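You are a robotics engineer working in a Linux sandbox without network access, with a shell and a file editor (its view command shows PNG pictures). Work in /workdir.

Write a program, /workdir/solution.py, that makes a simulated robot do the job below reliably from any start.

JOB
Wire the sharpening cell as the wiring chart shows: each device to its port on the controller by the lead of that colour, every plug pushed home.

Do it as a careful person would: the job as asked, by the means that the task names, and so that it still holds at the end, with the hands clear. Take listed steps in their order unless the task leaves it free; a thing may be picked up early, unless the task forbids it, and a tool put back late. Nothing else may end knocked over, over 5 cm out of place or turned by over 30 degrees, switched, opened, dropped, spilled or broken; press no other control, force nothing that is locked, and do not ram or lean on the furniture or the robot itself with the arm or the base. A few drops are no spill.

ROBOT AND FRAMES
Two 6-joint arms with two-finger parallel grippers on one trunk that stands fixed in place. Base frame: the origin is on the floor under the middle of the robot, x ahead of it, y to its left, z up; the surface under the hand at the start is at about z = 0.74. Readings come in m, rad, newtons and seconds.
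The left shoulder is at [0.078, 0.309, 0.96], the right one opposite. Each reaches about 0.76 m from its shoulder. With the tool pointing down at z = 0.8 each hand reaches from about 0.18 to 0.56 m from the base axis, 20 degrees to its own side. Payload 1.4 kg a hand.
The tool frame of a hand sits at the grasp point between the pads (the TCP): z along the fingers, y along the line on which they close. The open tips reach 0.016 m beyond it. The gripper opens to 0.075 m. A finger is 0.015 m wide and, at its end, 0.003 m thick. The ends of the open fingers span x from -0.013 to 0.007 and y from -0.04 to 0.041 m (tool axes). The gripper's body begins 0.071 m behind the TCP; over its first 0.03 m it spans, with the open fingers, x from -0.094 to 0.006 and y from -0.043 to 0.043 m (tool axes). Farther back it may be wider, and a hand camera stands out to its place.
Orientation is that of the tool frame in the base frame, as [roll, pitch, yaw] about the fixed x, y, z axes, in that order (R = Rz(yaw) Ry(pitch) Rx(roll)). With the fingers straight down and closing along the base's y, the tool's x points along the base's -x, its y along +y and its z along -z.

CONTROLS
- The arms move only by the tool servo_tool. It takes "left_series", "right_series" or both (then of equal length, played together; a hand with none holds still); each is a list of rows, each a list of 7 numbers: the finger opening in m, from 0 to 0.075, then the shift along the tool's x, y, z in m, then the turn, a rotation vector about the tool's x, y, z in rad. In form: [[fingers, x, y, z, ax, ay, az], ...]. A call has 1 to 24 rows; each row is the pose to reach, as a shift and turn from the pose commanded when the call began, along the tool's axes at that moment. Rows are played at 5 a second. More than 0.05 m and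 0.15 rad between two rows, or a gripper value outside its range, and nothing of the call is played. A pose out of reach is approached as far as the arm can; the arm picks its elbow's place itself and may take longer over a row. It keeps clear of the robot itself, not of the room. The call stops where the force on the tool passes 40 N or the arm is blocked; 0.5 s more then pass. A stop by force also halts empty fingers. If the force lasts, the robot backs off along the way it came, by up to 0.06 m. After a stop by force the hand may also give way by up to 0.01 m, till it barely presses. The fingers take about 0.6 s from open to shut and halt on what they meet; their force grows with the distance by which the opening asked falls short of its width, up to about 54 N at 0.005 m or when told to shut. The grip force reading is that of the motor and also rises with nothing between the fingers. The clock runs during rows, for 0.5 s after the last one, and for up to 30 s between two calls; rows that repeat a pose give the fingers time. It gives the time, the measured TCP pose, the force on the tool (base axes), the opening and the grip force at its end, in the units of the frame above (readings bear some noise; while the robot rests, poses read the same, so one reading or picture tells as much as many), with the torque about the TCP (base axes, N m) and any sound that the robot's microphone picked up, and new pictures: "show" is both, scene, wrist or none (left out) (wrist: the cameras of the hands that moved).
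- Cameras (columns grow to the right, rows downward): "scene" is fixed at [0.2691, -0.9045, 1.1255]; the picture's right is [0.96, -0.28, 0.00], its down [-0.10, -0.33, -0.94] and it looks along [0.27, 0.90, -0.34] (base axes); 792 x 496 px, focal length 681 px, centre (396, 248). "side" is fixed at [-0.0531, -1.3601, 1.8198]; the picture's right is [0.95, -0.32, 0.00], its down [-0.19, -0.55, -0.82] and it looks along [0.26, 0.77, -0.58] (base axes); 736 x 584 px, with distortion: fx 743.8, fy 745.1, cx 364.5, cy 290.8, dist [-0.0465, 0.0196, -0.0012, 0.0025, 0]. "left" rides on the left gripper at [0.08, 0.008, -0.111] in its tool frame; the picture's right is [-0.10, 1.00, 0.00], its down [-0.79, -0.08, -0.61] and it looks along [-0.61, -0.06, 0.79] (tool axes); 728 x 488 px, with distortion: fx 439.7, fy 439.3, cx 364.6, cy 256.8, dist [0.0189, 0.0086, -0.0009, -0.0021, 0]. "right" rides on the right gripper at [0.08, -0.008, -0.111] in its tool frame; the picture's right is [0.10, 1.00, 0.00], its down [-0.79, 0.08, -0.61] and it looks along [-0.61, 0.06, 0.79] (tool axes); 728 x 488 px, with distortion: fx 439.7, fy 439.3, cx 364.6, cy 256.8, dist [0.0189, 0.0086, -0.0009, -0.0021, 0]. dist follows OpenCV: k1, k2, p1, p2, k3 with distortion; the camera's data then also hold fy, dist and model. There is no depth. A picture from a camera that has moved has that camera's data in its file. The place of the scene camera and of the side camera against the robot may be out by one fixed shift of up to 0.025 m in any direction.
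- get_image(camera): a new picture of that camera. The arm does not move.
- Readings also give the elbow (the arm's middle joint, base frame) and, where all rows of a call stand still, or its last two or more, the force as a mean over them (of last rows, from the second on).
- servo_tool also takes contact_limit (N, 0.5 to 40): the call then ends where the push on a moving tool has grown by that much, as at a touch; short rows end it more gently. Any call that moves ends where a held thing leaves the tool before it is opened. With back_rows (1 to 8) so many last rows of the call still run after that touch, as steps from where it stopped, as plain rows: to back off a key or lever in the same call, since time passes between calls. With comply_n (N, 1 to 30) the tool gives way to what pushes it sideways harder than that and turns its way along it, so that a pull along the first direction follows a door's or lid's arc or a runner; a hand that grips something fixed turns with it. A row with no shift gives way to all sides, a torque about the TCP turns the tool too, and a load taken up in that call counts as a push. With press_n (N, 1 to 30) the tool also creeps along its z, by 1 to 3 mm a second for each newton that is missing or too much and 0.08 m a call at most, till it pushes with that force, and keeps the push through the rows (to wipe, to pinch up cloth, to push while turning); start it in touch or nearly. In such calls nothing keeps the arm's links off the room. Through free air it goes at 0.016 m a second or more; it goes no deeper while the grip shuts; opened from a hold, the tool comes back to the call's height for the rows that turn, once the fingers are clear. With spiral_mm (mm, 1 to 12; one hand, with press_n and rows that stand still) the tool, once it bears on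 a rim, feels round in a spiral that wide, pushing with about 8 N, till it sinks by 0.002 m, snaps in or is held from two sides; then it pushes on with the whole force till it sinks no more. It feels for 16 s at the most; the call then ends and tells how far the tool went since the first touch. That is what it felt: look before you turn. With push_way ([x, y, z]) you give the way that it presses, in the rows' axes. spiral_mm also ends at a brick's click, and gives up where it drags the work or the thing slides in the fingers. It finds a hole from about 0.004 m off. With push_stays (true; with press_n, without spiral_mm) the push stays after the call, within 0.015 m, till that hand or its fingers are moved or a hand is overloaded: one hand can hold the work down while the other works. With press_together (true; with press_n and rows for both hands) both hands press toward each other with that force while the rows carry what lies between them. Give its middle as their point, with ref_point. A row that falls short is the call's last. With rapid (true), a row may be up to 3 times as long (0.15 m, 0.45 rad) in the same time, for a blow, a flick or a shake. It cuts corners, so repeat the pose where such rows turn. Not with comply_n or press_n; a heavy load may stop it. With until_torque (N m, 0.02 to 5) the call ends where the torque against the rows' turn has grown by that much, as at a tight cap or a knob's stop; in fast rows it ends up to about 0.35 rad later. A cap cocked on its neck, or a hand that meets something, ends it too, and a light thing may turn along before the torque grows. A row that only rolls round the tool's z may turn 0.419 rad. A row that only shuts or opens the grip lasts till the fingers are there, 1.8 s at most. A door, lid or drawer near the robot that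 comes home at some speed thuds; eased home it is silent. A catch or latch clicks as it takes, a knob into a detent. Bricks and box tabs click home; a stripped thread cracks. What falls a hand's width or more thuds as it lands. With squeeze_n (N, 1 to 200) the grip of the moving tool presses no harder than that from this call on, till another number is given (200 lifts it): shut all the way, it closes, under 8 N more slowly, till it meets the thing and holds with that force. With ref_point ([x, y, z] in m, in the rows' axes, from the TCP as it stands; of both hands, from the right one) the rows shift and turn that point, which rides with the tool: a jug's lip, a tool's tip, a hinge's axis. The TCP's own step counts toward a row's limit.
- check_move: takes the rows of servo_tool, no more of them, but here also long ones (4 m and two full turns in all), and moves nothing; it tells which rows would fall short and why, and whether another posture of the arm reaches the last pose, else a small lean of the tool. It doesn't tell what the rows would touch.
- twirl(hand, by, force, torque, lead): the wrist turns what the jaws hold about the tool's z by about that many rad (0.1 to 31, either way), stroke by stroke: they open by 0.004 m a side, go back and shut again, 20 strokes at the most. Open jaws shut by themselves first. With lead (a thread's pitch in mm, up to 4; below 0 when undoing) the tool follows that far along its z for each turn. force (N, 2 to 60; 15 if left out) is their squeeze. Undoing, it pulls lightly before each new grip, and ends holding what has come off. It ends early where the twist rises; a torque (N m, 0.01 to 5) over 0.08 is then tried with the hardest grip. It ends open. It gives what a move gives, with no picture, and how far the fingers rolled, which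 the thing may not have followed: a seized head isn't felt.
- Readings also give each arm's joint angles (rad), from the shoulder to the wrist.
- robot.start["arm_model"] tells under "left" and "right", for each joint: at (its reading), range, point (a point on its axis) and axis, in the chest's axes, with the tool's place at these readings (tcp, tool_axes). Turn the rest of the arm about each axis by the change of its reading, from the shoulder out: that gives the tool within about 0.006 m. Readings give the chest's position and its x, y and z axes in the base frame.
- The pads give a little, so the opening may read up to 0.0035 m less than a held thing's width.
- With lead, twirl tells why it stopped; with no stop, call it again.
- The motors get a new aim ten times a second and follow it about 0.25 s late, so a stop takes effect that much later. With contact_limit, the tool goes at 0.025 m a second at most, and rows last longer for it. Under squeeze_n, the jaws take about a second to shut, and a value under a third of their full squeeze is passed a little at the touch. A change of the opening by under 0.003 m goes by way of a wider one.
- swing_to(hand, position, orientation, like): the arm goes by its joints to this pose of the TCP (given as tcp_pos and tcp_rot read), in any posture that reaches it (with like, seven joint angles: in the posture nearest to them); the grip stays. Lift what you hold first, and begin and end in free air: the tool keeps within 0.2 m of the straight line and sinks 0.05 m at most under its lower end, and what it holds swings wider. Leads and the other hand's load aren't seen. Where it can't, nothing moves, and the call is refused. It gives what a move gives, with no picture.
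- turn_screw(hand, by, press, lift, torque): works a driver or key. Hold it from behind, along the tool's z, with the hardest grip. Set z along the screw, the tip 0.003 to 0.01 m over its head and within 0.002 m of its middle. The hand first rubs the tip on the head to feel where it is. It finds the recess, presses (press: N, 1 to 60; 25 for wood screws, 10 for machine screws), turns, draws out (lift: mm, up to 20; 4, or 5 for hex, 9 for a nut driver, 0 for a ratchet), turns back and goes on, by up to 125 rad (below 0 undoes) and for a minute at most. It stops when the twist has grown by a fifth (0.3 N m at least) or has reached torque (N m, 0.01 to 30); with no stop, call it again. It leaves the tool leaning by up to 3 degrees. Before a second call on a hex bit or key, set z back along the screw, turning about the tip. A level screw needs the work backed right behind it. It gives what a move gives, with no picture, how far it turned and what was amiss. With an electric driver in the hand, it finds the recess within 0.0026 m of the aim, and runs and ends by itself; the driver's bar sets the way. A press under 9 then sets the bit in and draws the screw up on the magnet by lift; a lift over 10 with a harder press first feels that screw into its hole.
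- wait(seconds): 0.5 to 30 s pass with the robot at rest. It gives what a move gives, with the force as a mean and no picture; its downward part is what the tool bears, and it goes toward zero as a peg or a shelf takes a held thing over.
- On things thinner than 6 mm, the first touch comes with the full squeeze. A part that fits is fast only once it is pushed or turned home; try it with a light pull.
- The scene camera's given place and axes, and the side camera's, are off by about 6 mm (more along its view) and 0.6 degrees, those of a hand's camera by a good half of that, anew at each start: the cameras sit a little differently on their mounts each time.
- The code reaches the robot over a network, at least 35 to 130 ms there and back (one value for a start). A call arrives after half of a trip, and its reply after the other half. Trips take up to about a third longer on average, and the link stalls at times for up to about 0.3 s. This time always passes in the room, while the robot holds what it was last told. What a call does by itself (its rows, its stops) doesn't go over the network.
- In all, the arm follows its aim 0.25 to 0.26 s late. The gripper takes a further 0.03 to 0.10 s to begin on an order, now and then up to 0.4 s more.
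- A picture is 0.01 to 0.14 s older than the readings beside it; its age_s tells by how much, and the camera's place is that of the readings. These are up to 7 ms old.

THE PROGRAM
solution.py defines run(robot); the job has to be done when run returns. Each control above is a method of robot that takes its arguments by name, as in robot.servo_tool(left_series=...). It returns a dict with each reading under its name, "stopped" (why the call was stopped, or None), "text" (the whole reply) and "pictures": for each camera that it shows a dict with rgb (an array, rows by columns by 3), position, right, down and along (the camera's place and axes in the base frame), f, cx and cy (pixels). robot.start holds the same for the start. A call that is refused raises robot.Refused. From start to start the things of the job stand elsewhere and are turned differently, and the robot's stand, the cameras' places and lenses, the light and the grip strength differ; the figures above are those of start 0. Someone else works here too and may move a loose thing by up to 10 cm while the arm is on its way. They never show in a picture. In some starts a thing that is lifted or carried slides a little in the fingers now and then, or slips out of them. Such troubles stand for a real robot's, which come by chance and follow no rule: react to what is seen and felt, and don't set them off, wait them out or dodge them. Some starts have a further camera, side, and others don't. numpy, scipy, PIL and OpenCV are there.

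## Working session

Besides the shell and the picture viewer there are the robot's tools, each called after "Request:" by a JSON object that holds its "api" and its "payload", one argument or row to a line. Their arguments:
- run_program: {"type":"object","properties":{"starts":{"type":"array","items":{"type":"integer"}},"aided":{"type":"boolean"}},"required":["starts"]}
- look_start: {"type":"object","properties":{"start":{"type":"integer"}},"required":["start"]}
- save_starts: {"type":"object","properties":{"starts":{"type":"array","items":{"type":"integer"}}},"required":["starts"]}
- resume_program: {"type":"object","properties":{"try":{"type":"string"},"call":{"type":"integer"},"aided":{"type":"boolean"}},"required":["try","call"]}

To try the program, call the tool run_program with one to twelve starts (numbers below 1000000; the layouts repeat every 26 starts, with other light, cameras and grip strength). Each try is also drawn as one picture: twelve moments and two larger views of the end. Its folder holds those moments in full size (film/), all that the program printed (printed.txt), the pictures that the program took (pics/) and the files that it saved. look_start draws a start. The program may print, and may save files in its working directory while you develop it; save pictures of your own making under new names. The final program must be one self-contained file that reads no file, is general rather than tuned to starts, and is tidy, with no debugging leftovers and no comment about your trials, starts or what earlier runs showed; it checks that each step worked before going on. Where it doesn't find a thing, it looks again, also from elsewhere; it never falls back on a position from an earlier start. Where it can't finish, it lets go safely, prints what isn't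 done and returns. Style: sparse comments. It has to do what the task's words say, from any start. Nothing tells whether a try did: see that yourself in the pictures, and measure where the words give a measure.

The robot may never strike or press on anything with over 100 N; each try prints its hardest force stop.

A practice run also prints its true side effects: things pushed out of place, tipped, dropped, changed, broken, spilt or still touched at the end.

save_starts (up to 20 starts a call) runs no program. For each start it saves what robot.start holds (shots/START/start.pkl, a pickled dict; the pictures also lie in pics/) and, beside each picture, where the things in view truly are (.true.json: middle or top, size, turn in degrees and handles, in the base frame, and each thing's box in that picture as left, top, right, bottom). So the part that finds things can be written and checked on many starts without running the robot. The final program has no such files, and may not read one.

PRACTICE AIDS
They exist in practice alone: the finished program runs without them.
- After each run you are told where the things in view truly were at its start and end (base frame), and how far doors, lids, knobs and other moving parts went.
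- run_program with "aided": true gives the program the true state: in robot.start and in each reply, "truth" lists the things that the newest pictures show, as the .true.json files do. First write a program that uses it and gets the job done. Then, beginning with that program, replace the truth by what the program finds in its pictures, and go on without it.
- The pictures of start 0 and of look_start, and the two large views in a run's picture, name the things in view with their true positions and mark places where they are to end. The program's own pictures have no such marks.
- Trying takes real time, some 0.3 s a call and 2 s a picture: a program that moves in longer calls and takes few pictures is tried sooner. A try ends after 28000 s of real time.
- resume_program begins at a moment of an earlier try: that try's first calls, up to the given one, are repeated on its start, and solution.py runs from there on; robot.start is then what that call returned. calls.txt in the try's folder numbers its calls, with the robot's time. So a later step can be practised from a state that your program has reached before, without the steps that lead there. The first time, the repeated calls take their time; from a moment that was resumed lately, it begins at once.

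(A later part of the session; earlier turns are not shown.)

```bash
cd /workdir && cat src/d_room.py src/e_arm.py
```

```text
PAD = np.array([0.001, 0, 0.0095])
PAD_GIVE = 0.0011
CRUISE = 0.915
# The boxes, what stands on them, the wall and the door's lever, in the row's frame: x from, x to, y from, y to, top.
FIXTURES = np.array([[-0.032, 0.048, -0.13, 0.13, TOP]]
                    + [[-0.035, 0.085, y - 0.0425, y + 0.0425, TOP] for y in (0.32, 0.2, -0.2, -0.32)]
                    + [[0.038, 0.08, -0.219, -0.181, 0.871], [0.035, 0.08, -0.35, -0.29, 0.795],
                       [0.05, 0.07, 0.175, 0.225, 0.815], [0.043, 0.088, 0.3, 0.34, 0.857],
                       [0.029, 0.05, 0.307, 0.333, 0.839], [-1.0, 1.0, 0.62, 1.0, 2.0], [-0.4, -0.17, 0.57, 1.0, 1.1]])
STAND = np.array([-1.0, 0.168, -0.43, 0.43, 0.853])
CHART = np.array([0.335, -0.235, 0.21])
CHART_FACE = unit([-0.30, 0, 0.155])


def held(phi, psi, s):
    """A plug's pose in the tool: tipped by phi from the fingers' way, rolled by psi, gripped s ahead of its middle."""
    R = turns(EY, phi) @ turns(EZ, psi)
    return frame(R, PAD - np.asarray(s)[..., None] * R[..., :3, 2])


def grip_of(H):
    """The tipping angle of a held plug, and where along it the pads lie."""
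    return float(np.arctan2(H[0, 2], H[2, 2])), float((PAD - H[:3, 3]) @ H[:3, 2])


def finger_balls(opening, depths):
    balls = []
    for depth in depths:
        r = (0.003 + 0.25 * depth) / 2
        flat, sloped = 0.006 - r, -0.003 - 0.75 * depth + 1.25 * r
        for x in np.linspace(flat, sloped, 3 if depth < 0.03 else 4):
            balls += [[x, way * (opening / 2 + r), 0.016 - depth, r] for way in (-1, 1)]
    return balls


@lru_cache(256)
def hand_balls(side, opening, fine=False):
    """Spheres (x, y, z, radius) that stand for a hand, in its tool frame."""
    depths = ((0.0018, 0.0045, 0.008, 0.012, 0.017, 0.023, 0.031, 0.041, 0.053, 0.067, 0.08) if fine
              else (0.0018, 0.011, 0.025, 0.045, 0.07))
    body = [[x, y, -0.086, 0.019] for x in (-0.078, -0.044, -0.01) for y in (-0.03, 0, 0.03)]
    return np.array(finger_balls(opening, depths) + body + [
        [-0.044, 0, -0.125, 0.037], [-0.044, 0, -0.166, 0.05], [0.005, 0, -0.135, 0.016], [0.042, 0, -0.125, 0.014],
        [0.08, 0.008 * side, -0.111, 0.021]])


def hand_lumps(side):
    return np.array([[-0.005, 0, -0.005, 0.022], [-0.025, 0, -0.04, 0.038], [-0.044, 0, -0.09, 0.066],
                     [-0.044, 0, -0.166, 0.052], [0.03, 0, -0.128, 0.025], [0.08, 0.008 * side, -0.111, 0.023]])


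def placed(T, balls):
    centres = apply(T, balls[:, :3])
    return np.concatenate([centres, np.broadcast_to(balls[:, 3:], centres.shape[:-1] + (1,))], -1)


def gaps(a, b):
    """Distances between all spheres of two sets."""
    square = ((a[..., :3] ** 2).sum(-1)[..., None] + (b[..., :3] ** 2).sum(-1)[..., None, :]
              - 2 * a[..., :3] @ np.swapaxes(b[..., :3], -1, -2))
    return np.sqrt(np.maximum(square, 0)) - a[..., 3:] - b[..., None, :, 3]


Seat = namedtuple('Seat', 'colour yaw')


class Room:
    """What the hands must keep clear of."""

    def __init__(self, cal):
        self.cal = cal
        self.plugged, self.labels, self.tried, self.popped = {}, {}, [], False
        # Of the lead in hand: its seated end, and in the plug's and the room's axes the way that its cable should curve.
        self.anchor = self.bow = None

    def blocks(self, plugs=True):
        if self.cal.place is None:
            return np.array([STAND, [0.2, 1.0, -1.0, 1.0, 0.87]])
        plugs = [[-0.009, 0.009, SOCKETS[name] - 0.009, SOCKETS[name] + 0.009, TOP + 0.045]
                 for name in self.plugged if plugs]
        return np.vstack([np.vstack([FIXTURES] + plugs) + np.r_[np.repeat(self.cal.place, 2), 0], STAND])

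    def laid(self, besides):
        """The colours of the other leads that are fast in a socket."""
        return {seat.colour for seat in self.plugged.values()} - {besides}

    def clearance(self, balls):
        """How far each sphere is from the things on the table, the stand and the wall."""
        x, y, z, r = np.moveaxis(balls, -1, 0)
        nearest = np.full(x.shape, 1.0)
        for x0, x1, y0, y1, top in self.blocks():
            dx, dy, dz = np.maximum(x0 - x, x - x1), np.maximum(y0 - y, y - y1), z - top
            outside = np.sqrt(np.maximum(dx, 0) ** 2 + np.maximum(dy, 0) ** 2 + np.maximum(dz, 0) ** 2)
            nearest = np.minimum(nearest, outside + np.minimum(np.maximum(np.maximum(dx, dy), dz), 0))
        if self.cal.place is not None:
            x, y = x - self.cal.place[0], y - self.cal.place[1]
            face = (x - CHART[0]) * CHART_FACE[0] + (z - TABLE) * CHART_FACE[2]
            nearest = np.minimum(nearest, np.maximum(np.maximum(face, z - 1.05), np.maximum(CHART[1] - y, y - CHART[2])))
        return nearest - r

    def level(self, place):
        """The height of what lies under a place."""
        x0, x1, y0, y1, top = self.blocks().T
        under = (x0 < place[0]) & (place[0] < x1) & (y0 < place[1]) & (place[1] < y1) & (top <= TOP)
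        return TOP if under.any() else TABLE
OPEN = 0.075
TAIL, LEASH = np.array([0, 0, -0.05]), 0.26
# How far a joint's aim must lead it before it moves, backward and forward: unloaded, and per N m of load.
FRICTION = np.array([[-9.5, -7.5, -9.0, -9.5, -11.0, -11.0], [9.0, 5.8, 5.0, 8.0, 11.0, 10.5]]) / 1000
LOAD_FRICTION = np.array([[0, -2.4, -1.6, -12.0, -45.0, 0], [0, 1.7, 1.8, 8.5, 42.0, 0]]) / 1000
PLAY = np.array([0.003, 0, 0, 0, 0, 0])
JITTER = np.array([0.0015, 0.0028, 0.0038, 0.003, 0.0022, 0.0022])
MOST_LOAD = np.array([0.02, 0.025, 0.025, 0.06, 0.06, 0.03])
SUBSETS = np.array([[k >> j & 1 for j in range(6)] for k in range(1, 64)])
STIFFNESS = np.array([80.0, 80, 80, 10, 10, 10])


class Setback(Exception):
    """A step did not work out; the job may try again."""


class Awkward(Setback):
    """A plug cannot be picked up as it lies."""


TROUBLE = (Setback, ArithmeticError, LookupError, TypeError, ValueError, cv2.error)


def attempt(step, *arguments):
    """Carries out a step; returns whether it worked."""
    try:
        step(*arguments)
    except TROUBLE:
        say('ATTEMPT failed', sys.exc_info()[1], '' if isinstance(sys.exc_info()[1], Setback) else 'CRASH ' + traceback.format_exc()[-900:].replace('\n', '|'))  #D
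        return False
    return True


class Arm:
    """One arm, driven through its joints' friction. Poses are true ones, by the calibration."""

    def __init__(self, robot, hand, chain, room):
        self.robot, self.hand, self.chain, self.room, self.cal = robot, hand, chain, room, room.cal
        self.other = self.plug = None
        self.side = 1 if hand == 'left' else -1
        self.q, self.motors, self.way = chain.q0.copy(), chain.q0.copy(), np.zeros(6)
        self.aim, self.aim_q = chain.fk(chain.q0), chain.q0.copy()
        self.grit, self.load = np.ones((2, 6)), np.zeros(6)
        self.opening, self.snapped = OPEN, False
        self.read(robot.start)

    def read(self, reply):
        hand = self.hand
        q = np.array(reply[hand + '_joint angles'])[JOINTS]
        T, J = self.chain.jacobian(q)
        R = Rot.from_euler('xyz', reply[hand + '_tcp_rot']).as_matrix()
        trust = np.array([1 / 0.00015] * 3 + [1 / 0.001] * 3)
        e = np.r_[reply[hand + '_tcp_pos'] - T[:3, 3], rotvec(R @ T[:3, :3].T)] * trust
        J = J * trust[:, None]
        q = q + np.linalg.solve(J.T @ J + np.eye(6) / 0.0008 ** 2, J.T @ e)
        # Which side of its play each joint lies on: the one that it is pulled to, or else as far as it has crossed.
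        lag = self.aim_q - q
        self.way = np.where(np.abs(lag) > 0.006, np.sign(lag), np.clip(self.way + (q - self.motors) / 0.003, -1, 1))
        self.motors, self.q, self.reply = q, q - PLAY * self.way, reply
        self.gap = reply[hand + '_finger_gap']
        self.snapped |= 'snap' in str(reply.get('heard'))
        self.room.popped |= 'pop' in str(reply.get('heard'))

    @property
    def T(self):
        return self.cal.tool(self.hand, self.q, self.way)

    def joints(self, T, margin=0.03):
        q = self.cal.joints(self.hand, T)
        return q if self.chain.margin(q) > margin else None

    def postures(self, T):
        return self.chain.ik(inv(self.cal.foot(self.hand)) @ T) - self.cal.x[self.hand][:6]

    def lumps(self, q):
        """For many postures: the tool's pose, and spheres: 6 round the hand, 4 the forearm and 4 the upper arm."""
        T, points = self.chain.skeleton(q + self.cal.x[self.hand][:6])
        foot = self.cal.foot(self.hand)
        T, points = foot @ T, apply(foot, points)
        elbow, shoulder = points[:, :1], np.r_[self.chain.foot, self.chain.shoulder[1]]
        fore = elbow + np.linspace(0, 1, 4)[:, None] * (points[:, 1:2] - elbow)
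        upper = shoulder + np.linspace(0, 0.75, 4)[:, None] * (elbow - shoulder)
        return T, np.concatenate([placed(T, hand_lumps(self.side)), np.insert(fore, 3, 0.05, axis=2),
                                  np.insert(upper, 3, (0.07, 0.055, 0.055, 0.055), axis=2)], 1)

    def admitted(self, q):
        """For many postures: whether the robot lets the camera come that near to its stand."""
        camera = apply(self.chain.skeleton(q)[0], hand_lumps(self.side)[-1, :3])
        return (camera[:, 0] > 0.195) | (camera[:, 2] > 0.88) | (np.abs(camera[:, 1]) > 0.46)

    def bent(self, q, points, force):
        """For many postures: the aims with which a point of the tool bears down with a force."""
        heights = [(self.chain.skeleton(q + 0.001 * d)[0] @ np.insert(points, 3, 1, axis=1)[..., None])[:, 2, 0]
                   for d in np.eye(7, 6)]
        return q - (heights[:6] - heights[6]).T / 0.001 * force / STIFFNESS

    def clearance(self, q, alone=False):
        """For many postures: how far the arm is from the room, from itself and, unless alone, from the other arm."""
        T, lumps = self.lumps(q)
        hand = np.concatenate([placed(T, hand_balls(self.side, round(self.opening, 3))[::3]), lumps[:, 3:6]], 1)
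        if self.plug is not None:
            hand = np.concatenate([hand, placed(T @ self.plug, np.array([[0, 0, 0.02, 0.012]]))], 1)
        parts = np.concatenate([hand, lumps[:, 6:10]], 1)
        room = np.minimum(self.room.clearance(parts), parts[..., 2] - parts[..., 3] - TABLE).min(1)
        own = np.concatenate([lumps[:, 10:13] - np.outer((0, 0.005, 0.01), (0, 0, 0, 1)),
                              0 * lumps[:, :1] + [*self.chain.foot, 0.9, 0.075]], 1)
        other = 1.0 if alone else gaps(lumps, self.other.lumps(self.other.q[None])[1]).min((1, 2))
        return np.minimum(np.minimum(room, gaps(hand, own).min((1, 2))), np.where(self.admitted(q), other, -0.01))

    def slide(self, q, shift):
        """Postures that lead from q along a straight shift, the hand leaning where the joints need it."""
        path, count = [q], int(np.ceil(norm(shift) / 0.02))
        for _ in range(count):
            J = self.chain.jacobian(path[-1])[1] * np.array([1, 1, 1, 0.06, 0.06, 0.06])[:, None]
            free = np.ones(6, bool)
            for _ in range(3):
                step = np.linalg.solve((J * free).T @ (J * free) + 3e-5 * np.eye(6), shift / count @ (J * free)[:3])
                free &= ~((path[-1] + step < self.chain.lo + 0.04) & (step < 0)
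                          | (path[-1] + step > self.chain.hi - 0.04) & (step > 0))
            path.append(path[-1] + step * free)
        return path

    def column(self, q, level):
        rise = level - self.cal.tool(self.hand, q)[2, 3]
        return self.slide(q, rise * EZ) if rise > 0.005 else [q]

    def span(self, T):
        """For many poses of the tool: how far the held plug's cable has to reach to its other, seated end."""
        if self.plug is None or self.room.anchor is None:
            return np.zeros(T.shape[:-2])
        return np.linalg.norm(apply(T @ self.plug, TAIL) - self.room.anchor, axis=-1)

    def route(self, start, goal):
        """Two postures by way of which the arm gets from start to goal without touching anything."""
        rng = np.random.default_rng(0)
        ends = np.array([start, goal])
        need = min(0.025, self.clearance(ends).min() - 0.002)
        leash = max(LEASH, self.span(self.lumps(ends)[0]).max() + 0.005)
        share = np.linspace(0, 1, 9)[:-1, None]
        options = []
        for spread, count in ((0, 1), (0.1, 80), (0.2, 120), (0.35, 200), (0.6, 300)):
            vias = start + np.outer([1 / 3, 2 / 3], goal - start) + spread * rng.normal(size=(count, 2, 6))
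            vias = np.clip(vias, self.chain.lo + 0.04, self.chain.hi - 0.04)
            stops = np.insert(vias, [0, 2], ends, axis=1)
            paths = (stops[:, :-1, None] + share * np.diff(stops, axis=1)[:, :, None]).reshape(-1, 6)
            poses = self.lumps(paths)[0].reshape(count, -1, 4, 4)
            places, pull = poses[..., :3, 3], np.maximum(self.span(poses).max(1) - leash, 0)
            cost = (np.linalg.norm(np.diff(places, axis=1), axis=2).sum(1) + 30 * pull
                    + 0.05 * np.linalg.norm(np.diff(stops, axis=1), axis=2).sum(1))
            cost[self.clearance(paths).reshape(count, -1).min(1) < need] = np.inf
            cost[places[..., 2].min(1) < places[0, [0, -1], 2].min() - 0.03] = np.inf
            best = cost.argmin()
            if np.isfinite(cost[best]):
                options.append((cost[best], list(vias[best])))
                if pull[best] < 0.003:
                    break
        if not options:
            raise Setback('the %s arm finds no free way' % self.hand)
        return cheapest(options)[1]

    def travel(self, goal, pace=0.035, short_by=(0, 0, 0), level=CRUISE):
        """Goes up, over and down to a pose, or to one that is shifted from it."""
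        q = self.joints(goal, 0.0)
        if q is None:
            raise Setback('the %s arm cannot reach a pose' % self.hand)
        up, down = self.column(self.q, level), self.column(self.slide(q, np.array(short_by))[-1], level)[::-1]
        if self.follow(up[1:] + self.route(up[-1], down[0]) + down, pace):
            raise Setback('the %s arm was stopped on its way' % self.hand)

    def play(self, aims, **options):
        """Plays joint aims as rows; returns why the robot stopped, or None."""
        for first in range(0, len(aims), 16):
            poses = [self.chain.fk(q) for q in aims[first:first + 16]]
            rows = [[self.opening, *D[:3, 3], *rotvec(D[:3, :3])] for D in (inv(self.aim) @ T for T in poses)]
            try:
                reply = self.robot.servo_tool(**{self.hand + '_series': np.array(rows).tolist()}, **options)
            except self.robot.Refused:
                reply = dict(self.reply, stopped='refused')
            self.aim, self.aim_q = poses[-1], aims[first + len(poses) - 1]
            self.read(reply)
            self.other.read(reply)
            if reply['stopped'] or any('out of reach' in key for key in reply):
                self.other.rest()
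                self.rest(() if 'now the measured' in str(reply['stopped']) else (0.005, 0.015, 0.03))
                return reply['stopped'] or 'out of reach'
        return None

    def rest(self, retreats=()):
        """Makes the commanded pose a known one again after a stop, a little farther from the stand if it must be."""
        for shift in (0.0, *retreats):
            self.aim_q = self.slide(self.motors, np.array([shift, 0, shift]))[-1].copy()
            self.aim = self.chain.fk(self.aim_q)
            try:
                reply = self.robot.swing_to(
                    hand=self.hand, position=self.aim[:3, 3].tolist(), like=list(self.reply[self.hand + '_joint angles']),
                    orientation=Rot.from_matrix(self.aim[:3, :3]).as_euler('xyz').tolist())
            except self.robot.Refused:
                continue
            self.other.read(reply)
            return self.read(reply)
        self.aim, self.aim_q = self.chain.fk(self.motors), self.motors

    def steps(self, start, end, pace):
        """Joint values from start to end, so close that no row passes the pace (m) or the turning limit."""
        count = 1
        while True:
            qs = [start + (end - start) * k / count for k in range(count + 1)]
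            poses = [self.chain.fk(q) for q in qs]
            worst = max(max(d / pace, a / min(0.13, 6 * pace)) for d, a in map(apart, poses, poses[1:]))
            if worst <= 1:
                return qs[1:]
            count = max(count + 1, int(np.ceil(count * worst)))

    def slack(self, q):
        return (FRICTION + LOAD_FRICTION * np.abs(self.chain.weight_torque(q))) * self.grit

    def lead(self, q, step):
        """How far the aims must lie beyond q + step for the joints to make that step."""
        back, forth = self.slack(q)
        return self.load + np.where(step > 0, forth, -back) * np.tanh(step / (0.7 * JITTER))

    def learn_friction(self, before, step):
        """Scales the friction to the lag that a step left; what is beyond that counts as an outer load."""
        lag, moved = self.aim_q - self.load - self.q, (self.q - before) * np.sign(step)
        for grit, edge in zip(self.grit, self.slack(self.q)):
            telling = (step * edge > 0) & ((moved > 0.003) | (lag / edge > 1))
            wanted = grit * np.where(telling, 0.5 + 0.5 * lag / edge, 1)
            kept = np.clip(wanted, 0.5, 1.6)
            self.load = np.clip(self.load + (wanted - kept) * edge / grit, -MOST_LOAD, MOST_LOAD)
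            grit[:] = kept

    def follow(self, path, pace=0.03, **options):
        """Goes through motor angles, leading each joint by its friction."""
        aims, last, aim = [], self.q, self.aim_q
        self.grit += (1 - self.grit) * min(0.2 + 2 * norm(path[-1] - last), 0.8)
        self.load = self.load * max(1 - 8 * norm(path[-1] - last), 0)
        for goal in path:
            step = goal - last
            for q in self.steps(last, goal, pace):
                ahead = np.clip(q + self.lead(q, step), self.chain.lo + 0.002, self.chain.hi - 0.002)
                aims += self.steps(aim, ahead, 0.045)
                last, aim = q, aims[-1]
        before = self.q
        stopped = self.play(aims + [aim], **options)
        if not stopped:
            self.learn_friction(before, step * (np.abs(step) > 0.004))
        return stopped

    def move(self, goal, pace=0.03, within=None):
        """Goes straight to a pose."""
        start = self.T
        d, a = apart(start, goal)
        count = int(np.ceil(max(d / 0.025, a / 0.2, 1)))
        path = [self.joints(between(start, goal, k / count), 0.0) for k in range(1, count + 1)]
        if path[-1] is None:
            raise Setback('the %s arm cannot reach a pose' % self.hand)
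        if self.follow([q for q in path if q is not None], pace) or within and self.settle(goal, within):
            raise Setback('the %s arm was stopped on its way' % self.hand)

    def withdraw(self, back, rise=0.0, pace=0.012):
        self.follow(self.slide(self.q, rise * EZ - back * self.T[:3, 2])[1:], pace)

    def settle(self, goal, within, point=(0, 0, 0.01), tries=7):
        """Nudges the joints until a point of the tool is where the goal pose has it, within so much along each axis."""
        scale = 1 / np.r_[within * np.ones(3), [0.04] * 3]
        for _ in range(tries):
            T = self.T
            e = np.r_[apply(goal, point) - apply(T, point), rotvec(goal[:3, :3] @ T[:3, :3].T)] * scale
            if VERBOSE[0]: say('  settle', e / scale * 1e3, 'lag', (self.aim_q - self.q) * 1e3)  #D
            if norm(e) < 1:
                break
            _, p, a = self.chain.links(self.q)
            J = np.vstack([np.cross(a, apply(T, point) - p).T, a.T]) * scale[:, None] * SUBSETS[:, None]
            Jt = np.swapaxes(J, 1, 2)
            steps = np.linalg.solve(Jt @ J + np.eye(6) * 30, (Jt @ e)[..., None])
            jitter = np.minimum(JITTER, 0.6 * np.abs(steps[..., 0]) + 0.3 * JITTER)
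            expected = ((J @ steps)[..., 0] - e) ** 2 + ((J * jitter[:, None]) ** 2).sum(2)
            step = 0.9 * steps[expected.sum(1).argmin(), :, 0]
            before, idle = self.q, np.clip(self.aim_q - self.q, *(self.load + 0.6 * self.slack(self.q)))
            aim = before + np.where(step != 0, step + self.lead(before, step), idle)
            stopped = self.play(self.steps(self.aim_q, aim, 0.045) + [aim])
            if stopped:
                return stopped
            self.learn_friction(before, step)
        return None

    def press(self, force, point, ahead=0.002):
        """Bears straight down with a point of the tool."""
        T, p, a = self.chain.links(self.q)
        J = np.vstack([np.cross(a, apply(T, point) - p).T, a.T])
        step = np.linalg.solve(J, [0, 0, -ahead, 0, 0, 0])
        aim = self.q + step + self.lead(self.q, step) - J[2] * force / STIFFNESS
        return self.play(self.steps(self.aim_q, aim, 0.018) + [aim])

    def relax(self):
        for share in (0.5, 0.0):
            self.play(self.steps(self.aim_q, self.q + share * (self.aim_q - self.q), 0.018))

    def grip(self, opening, rows=2, **options):
        self.opening = opening
        return self.play([self.aim_q] * rows, **options)

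    def look(self):
        view = View(self.robot.get_image(camera=self.hand)['pictures'][self.hand])
        view.hand, view.q, view.way = self.hand, self.q.copy(), self.way.copy()
        self.cal.locate(view)
        view.hands = placed(inv(view.T), np.vstack([
            placed(arm.T, hand_balls(arm.side, round(arm.gap + 0.001, 4), True) + [0, 0, 0, margin])
            for arm, margin in ((self, 0.0007), (self.other, 0.003))]))
        view.blocks = self.room.blocks(plugs=False)
        view.call = CALLS[0]  #D
        return view
```

```bash
cd /workdir && cat src/f_plan.py
```

```text
FRONT, REAR = 0.002, 0.008
SPREAD, RELEASE, TOWING = 0.012, 0.007, 0.024


def grid(*axes):
    return [a.ravel() for a in np.meshgrid(*axes, indexing='ij')]


def short(value, want):
    return np.maximum(1 - value / want, 0) ** 2


def turn_between(A, B):
    return np.arccos(np.clip(((A[..., :3, :3] * B[..., :3, :3]).sum((-1, -2)) - 1) / 2, -1, 1))


def width_in(colour, H):
    """How wide a plug is between the pads."""
    return 2 * (np.abs(H[..., 1, :2]) @ (np.array(PLUGS[colour][0][:2]) - BEVEL) + BEVEL)


def pin_tip(colour):
    half, pin, _ = PLUGS[colour]
    return EZ * (half[2] + pin)


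def beside(colour):
    """How far beyond a socket's middle the pin is first set down."""
    return 0.009 + PLUGS[colour][2]


def effort(arm, q):
    """How near many postures come to the joints' limits and to the arm's full length."""
    margin = arm.chain.margin(q)
    return np.where(margin > 0.04, 3 * short(margin, 0.25) + 3 * short(q[:, 2] - arm.chain.lo[2], 0.6), np.inf)


def strain(arm, T, opening):
    """How awkward it is for an arm to work at each pose, by its joints, the things around and earlier failures."""
    q = arm.postures(T)
    cost = effort(arm, q) + 3 * short(arm.chain.margin(arm.postures(shifted(T, 0.03 * EZ))), 0.1)
    ok = np.isfinite(cost) & arm.admitted(np.nan_to_num(q))
    balls = hand_balls(arm.side, round(opening, 3))
    want = np.clip(0.004 + 0.15 * (0.016 - balls[:, 2]), 0, 0.018)
    balls = placed(T[ok], balls)
    free = (np.minimum(arm.room.clearance(balls), balls[..., 2] - balls[..., 3] - TABLE) / want)[:, 12:].min(1)
    cost[ok] += np.where(free > 0.2, 6 * short(free, 1), np.inf)
    for other in arm.room.tried:
        cost += 3 * short(turn_between(T, other) + 30 * np.linalg.norm(T[:, :3, 3] - other[:3, 3], axis=1), 1.2)
    return np.where(ok, cost, np.inf), q


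def seated(cal, socket, colour, yaw):
    return frame(turns(EZ, yaw) @ DOWN, cal.socket(socket) + [0, 0, PLUGS[colour][0][2]])


def insertion(arm, socket, colour, grips):
    """For each grip: how awkward it is at best to put the plug in a socket, and the plug's pose when home."""
    k, yaw = grid(np.arange(len(grips)), np.array([-90, 90] if colour == 'blue' else range(0, 360, 10)) * DEG)
    P, H = seated(arm.cal, socket, colour, yaw), grips[k]
    T = P @ inv(H)
    away = (P[:, :3, 3] - apply(T, arm.cal.mounts[arm.hand][:3, 3])) * [1, 1, 0]
    first = shifted(T, beside(colour) * away / np.linalg.norm(away, axis=1, keepdims=True) + PLUGS[colour][1] * EZ)
    width = 2 * PLUGS[colour][0][1]
    cost, q = strain(arm, T, width + RELEASE)
    cost = np.maximum(cost, strain(arm, first, width)[0])
    phi = np.arctan2(H[:, 0, 2], H[:, 2, 2])
    cost[(np.abs(phi - 22 * DEG) > 28 * DEG) | (((PAD - H[:, :3, 3]) * H[:, :3, 2]).sum(1) > 0.003)] = np.inf
    ok = np.flatnonzero(np.isfinite(cost))
    for force, price in ((11, np.inf), (15, 4), (20, 1)) if len(ok) else ():
        aims = arm.bent(q[ok], apply(H[ok], pin_tip(colour)), force)
        cost[ok[~arm.admitted(aims) | (arm.chain.margin(aims) < 0.01)]] += price
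    cost += ((phi - 22 * DEG) / 0.26) ** 2 + 0.5 * np.nan_to_num(q[:, 4] - np.pi / 2) ** 2 + 0.3 * (1 + T[:, 0, 0])
    if arm.room.anchor is not None:
        cost += 2.5 * np.maximum(T[:, :3, 0] @ unit((arm.room.anchor - P[0, :3, 3]) * [1, 1, 0]), 0) ** 2
    if arm.room.bow is not None:
        cost += 1.5 * (1 - P[:, :3, :3] @ arm.room.bow[0] @ arm.room.bow[1])
    best = cost.reshape(len(grips), -1).argmin(1) + np.searchsorted(k, np.arange(len(grips)))
    return cost[best], P[best]


def rear_grips(colour):
    """The grips from which a plug can be pushed home, and what speaks against each."""
    phi, psi, depth = grid(np.arange(10, 41, 5) * DEG, np.arange(4) * np.pi / 2, (REAR, REAR - 0.002))
    return held(phi, psi, depth - PLUGS[colour][0][2]), 500 * (REAR - depth)


def front_grips(colour):
    """The grips that leave a plug's rear free for the other hand, and what speaks against each."""
    phi, psi = grid(np.array([105, 120, -165, -150, -135, -120, -105, -90]) * DEG, np.arange(4) * np.pi / 2)
    return held(phi, psi, PLUGS[colour][0][2] - FRONT), end_on(phi)


def end_on(phi):
    """The cost of holding a plug so that the hand's camera looks along it."""
    return 1.5 * np.cos(phi + 33 * DEG) ** 6


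def picking(arm, plug, colour, front):
    """The best way for an arm to take a loose plug by its front or its rear: cost, tool pose and opening.

    The fingers may stand a little askew to the plug, as it turns when they shut.
    """
    half, P = PLUGS[colour][0], plug.pose
    phi, psi, skew = grid(np.arange(-175, 181, 5) * DEG, np.arange(24) * 15 * DEG, np.arange(-2, 3) * 13 * DEG)
    if front:
        cost = np.where(phi > 0, np.maximum(118 - phi / DEG, 0) / 10, np.hypot(1, np.maximum(phi / DEG + 77, 0) / 8)) ** 2
    else:
        cost = (np.maximum(phi / DEG - 108, 0) / 11) ** 2 + (np.maximum(-76 - phi / DEG, 0) / 6) ** 2
        cost += np.where((np.abs(phi / DEG - 25) < 16) & (np.abs(np.sin(2 * psi)) < 0.1), 0, 3.5)
    R = P[:3, :3] @ turns(-EZ, psi) @ turns(EX, skew) @ turns(-EY, phi)
    keep = (R[:, 2, 2] < -0.5) & (np.abs(R[:, 2, 1]) < 0.42) & (cost < 14)
    if not keep.any():
        return np.inf, None, None
    cost, phi, psi, skew, R = (a[keep] for a in (cost, phi, psi, skew, R))
    T = frame(R, apply(P, EZ * (half[2] - FRONT if front else 0.006 - half[2])) - R @ PAD)
    opening = width_in(colour, inv(T) @ P) + SPREAD + 0.016 * np.abs(skew)

    def fingers(xs, outward, z):
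        x, way, out = grid(xs, (-1, 1), outward)
        y = way * (opening[:, None] / 2 + out)
        return apply(T, np.stack(np.broadcast_arrays(x, y, z), -1))

    lift = np.maximum(arm.room.level(P[:3, 3]) - 0.0007 - fingers((-0.003, 0.006), (0.002,), 0.016)[..., 2].min(1), 0)
    T = shifted(T, np.outer(lift, EZ))
    cost += (strain(arm, T, 2 * half[1] + SPREAD)[0] + end_on(phi) + (lift / 0.004) ** 2 + np.where(lift > 0.007, np.inf, 0)
             + 1.5 * np.sin(2 * psi) ** 2 + (skew / 0.27) ** 2 + (R[:, 2, 1] / 0.28) ** 2
             + (np.arcsin(R[:, 2, 0]) + 10 * DEG) ** 2 / 0.8 ** 2
             + 3 * blocked(P[:3, 3] + 0 * T[:, :3, 3], apply(T, arm.cal.mounts[arm.hand][:3, 3]), arm.room.blocks(), 0.0)
             + 12 * clutter(plug, colour, fingers((-0.005, 0, 0.005), (-0.004, -0.001, 0.002), 0.013)))
    jaws = np.c_[tuple(grid((-0.01, -0.003, 0.004), np.arange(-2, 3) * 0.007, np.arange(-4, 2) * 0.005))]
    ok = np.isfinite(cost)
    cost[ok] += 4.5 * np.minimum(25 * overlain(plug, arm.room.laid(colour), apply(T[ok], jaws)), 1)
    best = cost.argmin()
    if ok.any(): say('    overlain', overlain(plug, arm.room.laid(colour), apply(T[[best]], jaws)), (overlain(plug, arm.room.laid(colour), apply(T[ok], jaws)) > 0.02).mean())  #D
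    return cost[best], T[best], opening[best]


def free_places(middle, others):
    """Places on the table at which a plug is easy to pick up, and what speaks against each."""
    dx, dy = grid((0.14, 0.17, 0.2), np.arange(-4, 5) * 0.035)
    places = np.c_[middle[0] + dx, middle[1] + dy, TABLE + 0 * dx]
    cost = 7 * np.linalg.norm(places[:, :2] - [0.45, 0], axis=1)
    if len(others):
        cost += 4 * short(cKDTree(others).query(places)[0], 0.07)
    return places, cost


def towing(arm, cable, others, plug):
    """The best way for an arm to take a lead by its cable, near the plug: the cost and the tool's pose."""
    tree, places, yaws, costs = cKDTree(cable), [], [], []
    for point in cable[::len(cable) // 120 + 1]:
        near = cable[tree.query_ball_point(point, 0.016)]
        spread, axes = np.linalg.eigh(np.cov(near.T, bias=True))
        place = near[np.linalg.norm(near - point, axis=1) < 0.008].mean(0)
        places.append(place)
        yaws.append(np.arctan2(axes[1, 2], axes[0, 2]))
        costs.append(6 * spread[1] / (spread[2] + 1e-9) + 100 * short(spread[2], 0.006 ** 2) + (axes[2, 2] / 0.5) ** 2
                     + ((norm(place - plug) - 0.04) / 0.06) ** 2
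                     + (0 if arm.room.anchor is None else 100 * short(norm(place - arm.room.anchor), 0.12)))
    k, turn, lean = grid(np.arange(len(places)), np.array([-20, 0, 20, 160, 180, 200]) * DEG, np.arange(-2, 4) * 12 * DEG)
    R = attitude(np.array(yaws)[k] + turn, lean)
    T = frame(R, np.array(places)[k] - R @ [0.001, 0, 0.005])
    tips = apply(T, np.c_[tuple(grid((-0.003, 0.006), (-0.5 * TOWING, 0, 0.5 * TOWING), 0.016))])
    floor = np.array([arm.room.level(place) for place in places])[k]
    lift = np.maximum(floor - 0.0015 - tips[..., 2].min(1), 0)
    T, tips = shifted(T, np.outer(lift, EZ)), tips + np.outer(lift, EZ)[:, None]
    beside = arm.room.clearance(np.insert(tips + 0.012 * EZ, 3, 0, axis=2)).min(1)
    cost = (np.array(costs)[k] + strain(arm, T, TOWING)[0] + 3 * np.sin(turn) ** 2 + 2 * lean ** 2
            + 30 * short(beside, 0.009))
    if len(others):
        cost += 12 * short(cKDTree(others).query(np.concatenate([tips, tips + 0.02 * EZ], 1))[0].min(1), 0.012)
    return cost.min(), T[cost.argmin()]


def crowding(giver, H, taker, grips, colour):
    """For each grip of the taker: how tight it is between the two hands while the plug changes hands."""
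    cost = []
    for G in grips:
        worst = np.inf
        for open_giver, open_taker, back_giver, back_taker in ((0, 0, 0, 0), (0, 0.5, 0, 0), (0, 1, 0, 0), (0, 1, 0, 0.01),
                                                               (0, 1, 0, 0.025), (1, 0, 0, 0), (1, 0, 0.012, 0)):
            a = hand_balls(giver.side, round(width_in(colour, H) + open_giver * SPREAD, 4), True)
            b = hand_balls(taker.side, round(width_in(colour, G) + open_taker * SPREAD, 4), True)
            want = 0.004 + 0.07 * (0.032 - a[:, 2, None] - b[:, 2])
            worst = min(worst, (gaps(placed(backed(np.eye(4), back_giver), a),
                                     placed(backed(H @ inv(G), back_taker), b)) / want).min())
        bodies = min(gaps(placed(backed(np.eye(4), back), hand_lumps(giver.side)[2:]),
                          placed(backed(H @ inv(G), 0.03 - back), hand_lumps(taker.side)[2:])).min() for back in (0, 0.03))
        cost.append(8 * short(worst, 1) + 6 * short(bodies, 0.025) + 2 * (G[1, :3] @ H[1, :3]) ** 2 if worst > 0.1 else np.inf)
    return np.array(cost)


def meeting(giver, taker, grips, costs, homes, spot, anchor, shun):
    """Where two hands best meet to pass a plug: the cost, the plug's pose and the taker's grip.

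    homes are the plug's later poses by each grip, spot is where the plug had best be, anchor is a point
    that its cable passes, and shun holds poses and grips that did not work.
    """
    rng = np.random.default_rng(len(shun))
    usable = np.flatnonzero(np.isfinite(costs) & (costs < costs.min() + 4))
    if not len(usable):
        return np.inf, None, None
    k = rng.choice(usable, 16000)
    P = frame(Rot.random(len(k), random_state=rng).as_matrix(),
              rng.uniform([0.33, -0.2, 0.89], [0.52, 0.2, 0.97], (len(k), 3)))
    for spread in (0.25, 0.12, 0.06, 0):
        poses = P @ inv(giver.plug), P @ inv(grips[k])
        qa, qb = giver.postures(poses[0]), taker.postures(poses[1])
        cost = costs[k] + effort(giver, qa) + 2 * effort(taker, qb)
        ok = np.flatnonzero(np.isfinite(cost))
        back = [arm.postures(backed(T[ok], 0.05)) for arm, T in zip((giver, taker), poses)]
        fine = np.flatnonzero(np.minimum(giver.chain.margin(back[0]), taker.chain.margin(back[1])) > 0.05)[:1500]
        if not len(fine):
            return np.inf, None, None
        ok = ok[fine]
        P, k, cost, across = P[ok], k[ok], cost[ok], poses[1][ok, :3, 0]
        a, b = giver.lumps(qa[ok])[1], taker.lumps(qb[ok])[1]
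        both = np.concatenate([a[:, :10], b[:, :10]], 1)
        d = np.min([gaps(a, b), gaps(giver.lumps(back[0][fine])[1], b), gaps(a, taker.lumps(back[1][fine])[1])], axis=0)
        d[:, :6, :6] = np.inf
        free = np.minimum(giver.room.clearance(both).min(1), d.min((1, 2)) - 0.015)
        span = np.linalg.norm(anchor - apply(P, TAIL), axis=1)
        bend = (anchor - apply(P, TAIL)) / span[:, None]
        cost += (8 * short(free, 0.05) + np.where(free < 0.015, np.inf, 0)
                 + 3 * short((both[..., 2] - both[..., 3]).min(1) - TOP, 0.13)
                 + ((P[:, :3, 3] - spot) ** 2).sum(1) / 0.15 ** 2
                 + np.maximum(span - 0.2, 0) ** 2 / (0.05 if giver.room.anchor is None else 0.03) ** 2
                 + 0.5 * (1 + (bend * P[:, :3, 2]).sum(1)) + 0.5 * (1 + ((bend - 0.5 * EZ) * across).sum(1))
                 + 0.15 * turn_between(P, giver.T @ giver.plug) ** 2)
        if homes is not None:
            # The cable has to leave the fingers on the side away from the camera.
            sideways = bend - (bend * P[:, :3, 2]).sum(1, keepdims=True) * P[:, :3, 2]
            cost += 0.15 * turn_between(P, homes[k]) ** 2 + 4 * np.maximum((sideways * across).sum(1) + 0.15, 0) ** 2
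        for Q, G in shun:
            cost += (4 * short(turn_between(P, Q) + 5 * np.linalg.norm(P[:, :3, 3] - Q[:3, 3], axis=1), 1.2)
                     + 2.5 * (grips[k, 1, :3] @ G[1, :3] > 0.9))
        best = np.argsort(cost)[:30]
        if spread:
            again = np.tile(best, 30)
            noise = rng.normal(size=(len(again), 6)) * spread * (np.arange(len(again)) >= len(best))[:, None]
            P = frame(Rot.from_rotvec(noise[:, :3]).as_matrix() @ P[again, :3, :3], P[again, :3, 3] + 0.1 * noise[:, 3:])
            k = k[again]
    return cost[best[0]], P[best[0]], grips[k[best[0]]]


def viewpoint(arm, targets, distance, shun=(), slant=0.0):
    """A pose from which the hand camera sees some places clear of the fingers, after its cost.

    slant is the wanted angle from the vertical; shun holds lines of sight to differ from.
    """
    yaw, lean, side = grid(np.arange(-90, 91, 15) * DEG, np.arange(-15, 46, 7.5) * DEG, np.arange(-2, 3) * 12 * DEG)
    mount, R = arm.cal.mount(arm.hand), attitude(yaw, lean, side)
    ray = R @ mount[:3, :3] @ unit([0, -0.3, 1])
    T = frame(R, np.mean(targets, axis=0) - distance * ray - R @ mount[:3, 3])
    T = shifted(T, -ray * (np.maximum(0.925 - T[:, 2, 3], 0) / np.maximum(-ray[:, 2], 0.3))[:, None])
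    q = arm.postures(T)
    cost = 0.4 * effort(arm, q) + 2 * (np.arccos(-ray[:, 2]) - slant) ** 2 + 0.3 * side ** 2 + 0.1 * yaw ** 2
    for other in shun:
        cost += 5 * short(np.linalg.norm(ray - other, axis=1), 0.6)
    ok = np.isfinite(cost)
    if ok.any():
        cameras = T[ok] @ mount
        seen = apply(inv(cameras), targets)
        x, y = np.abs(seen[..., 0] / seen[..., 2]), seen[..., 1] / seen[..., 2]
        hidden = np.clip(np.max([x - 0.68, -0.47 - y, y + 0.2 - 1.2 * x, y - 0.2], axis=0) / 0.1, 0, 1)
        sight = targets + np.array([0.05, 0.1, 0.15, 0.2, 0.3, 0.4, 0.5, 0.6])[:, None, None, None] * (cameras[:, None, :3, 3] - targets)
        hidden = np.maximum(hidden, short(np.maximum(arm.room.clearance(np.insert(sight, 3, 0, axis=3)).min(0), 0), 0.015))
        cost[ok] += 5 * hidden.mean(1) + np.where(arm.clearance(q[ok], alone=True) > 0.02, 0, np.inf)
    return cost.min(), T[cost.argmin()]
```

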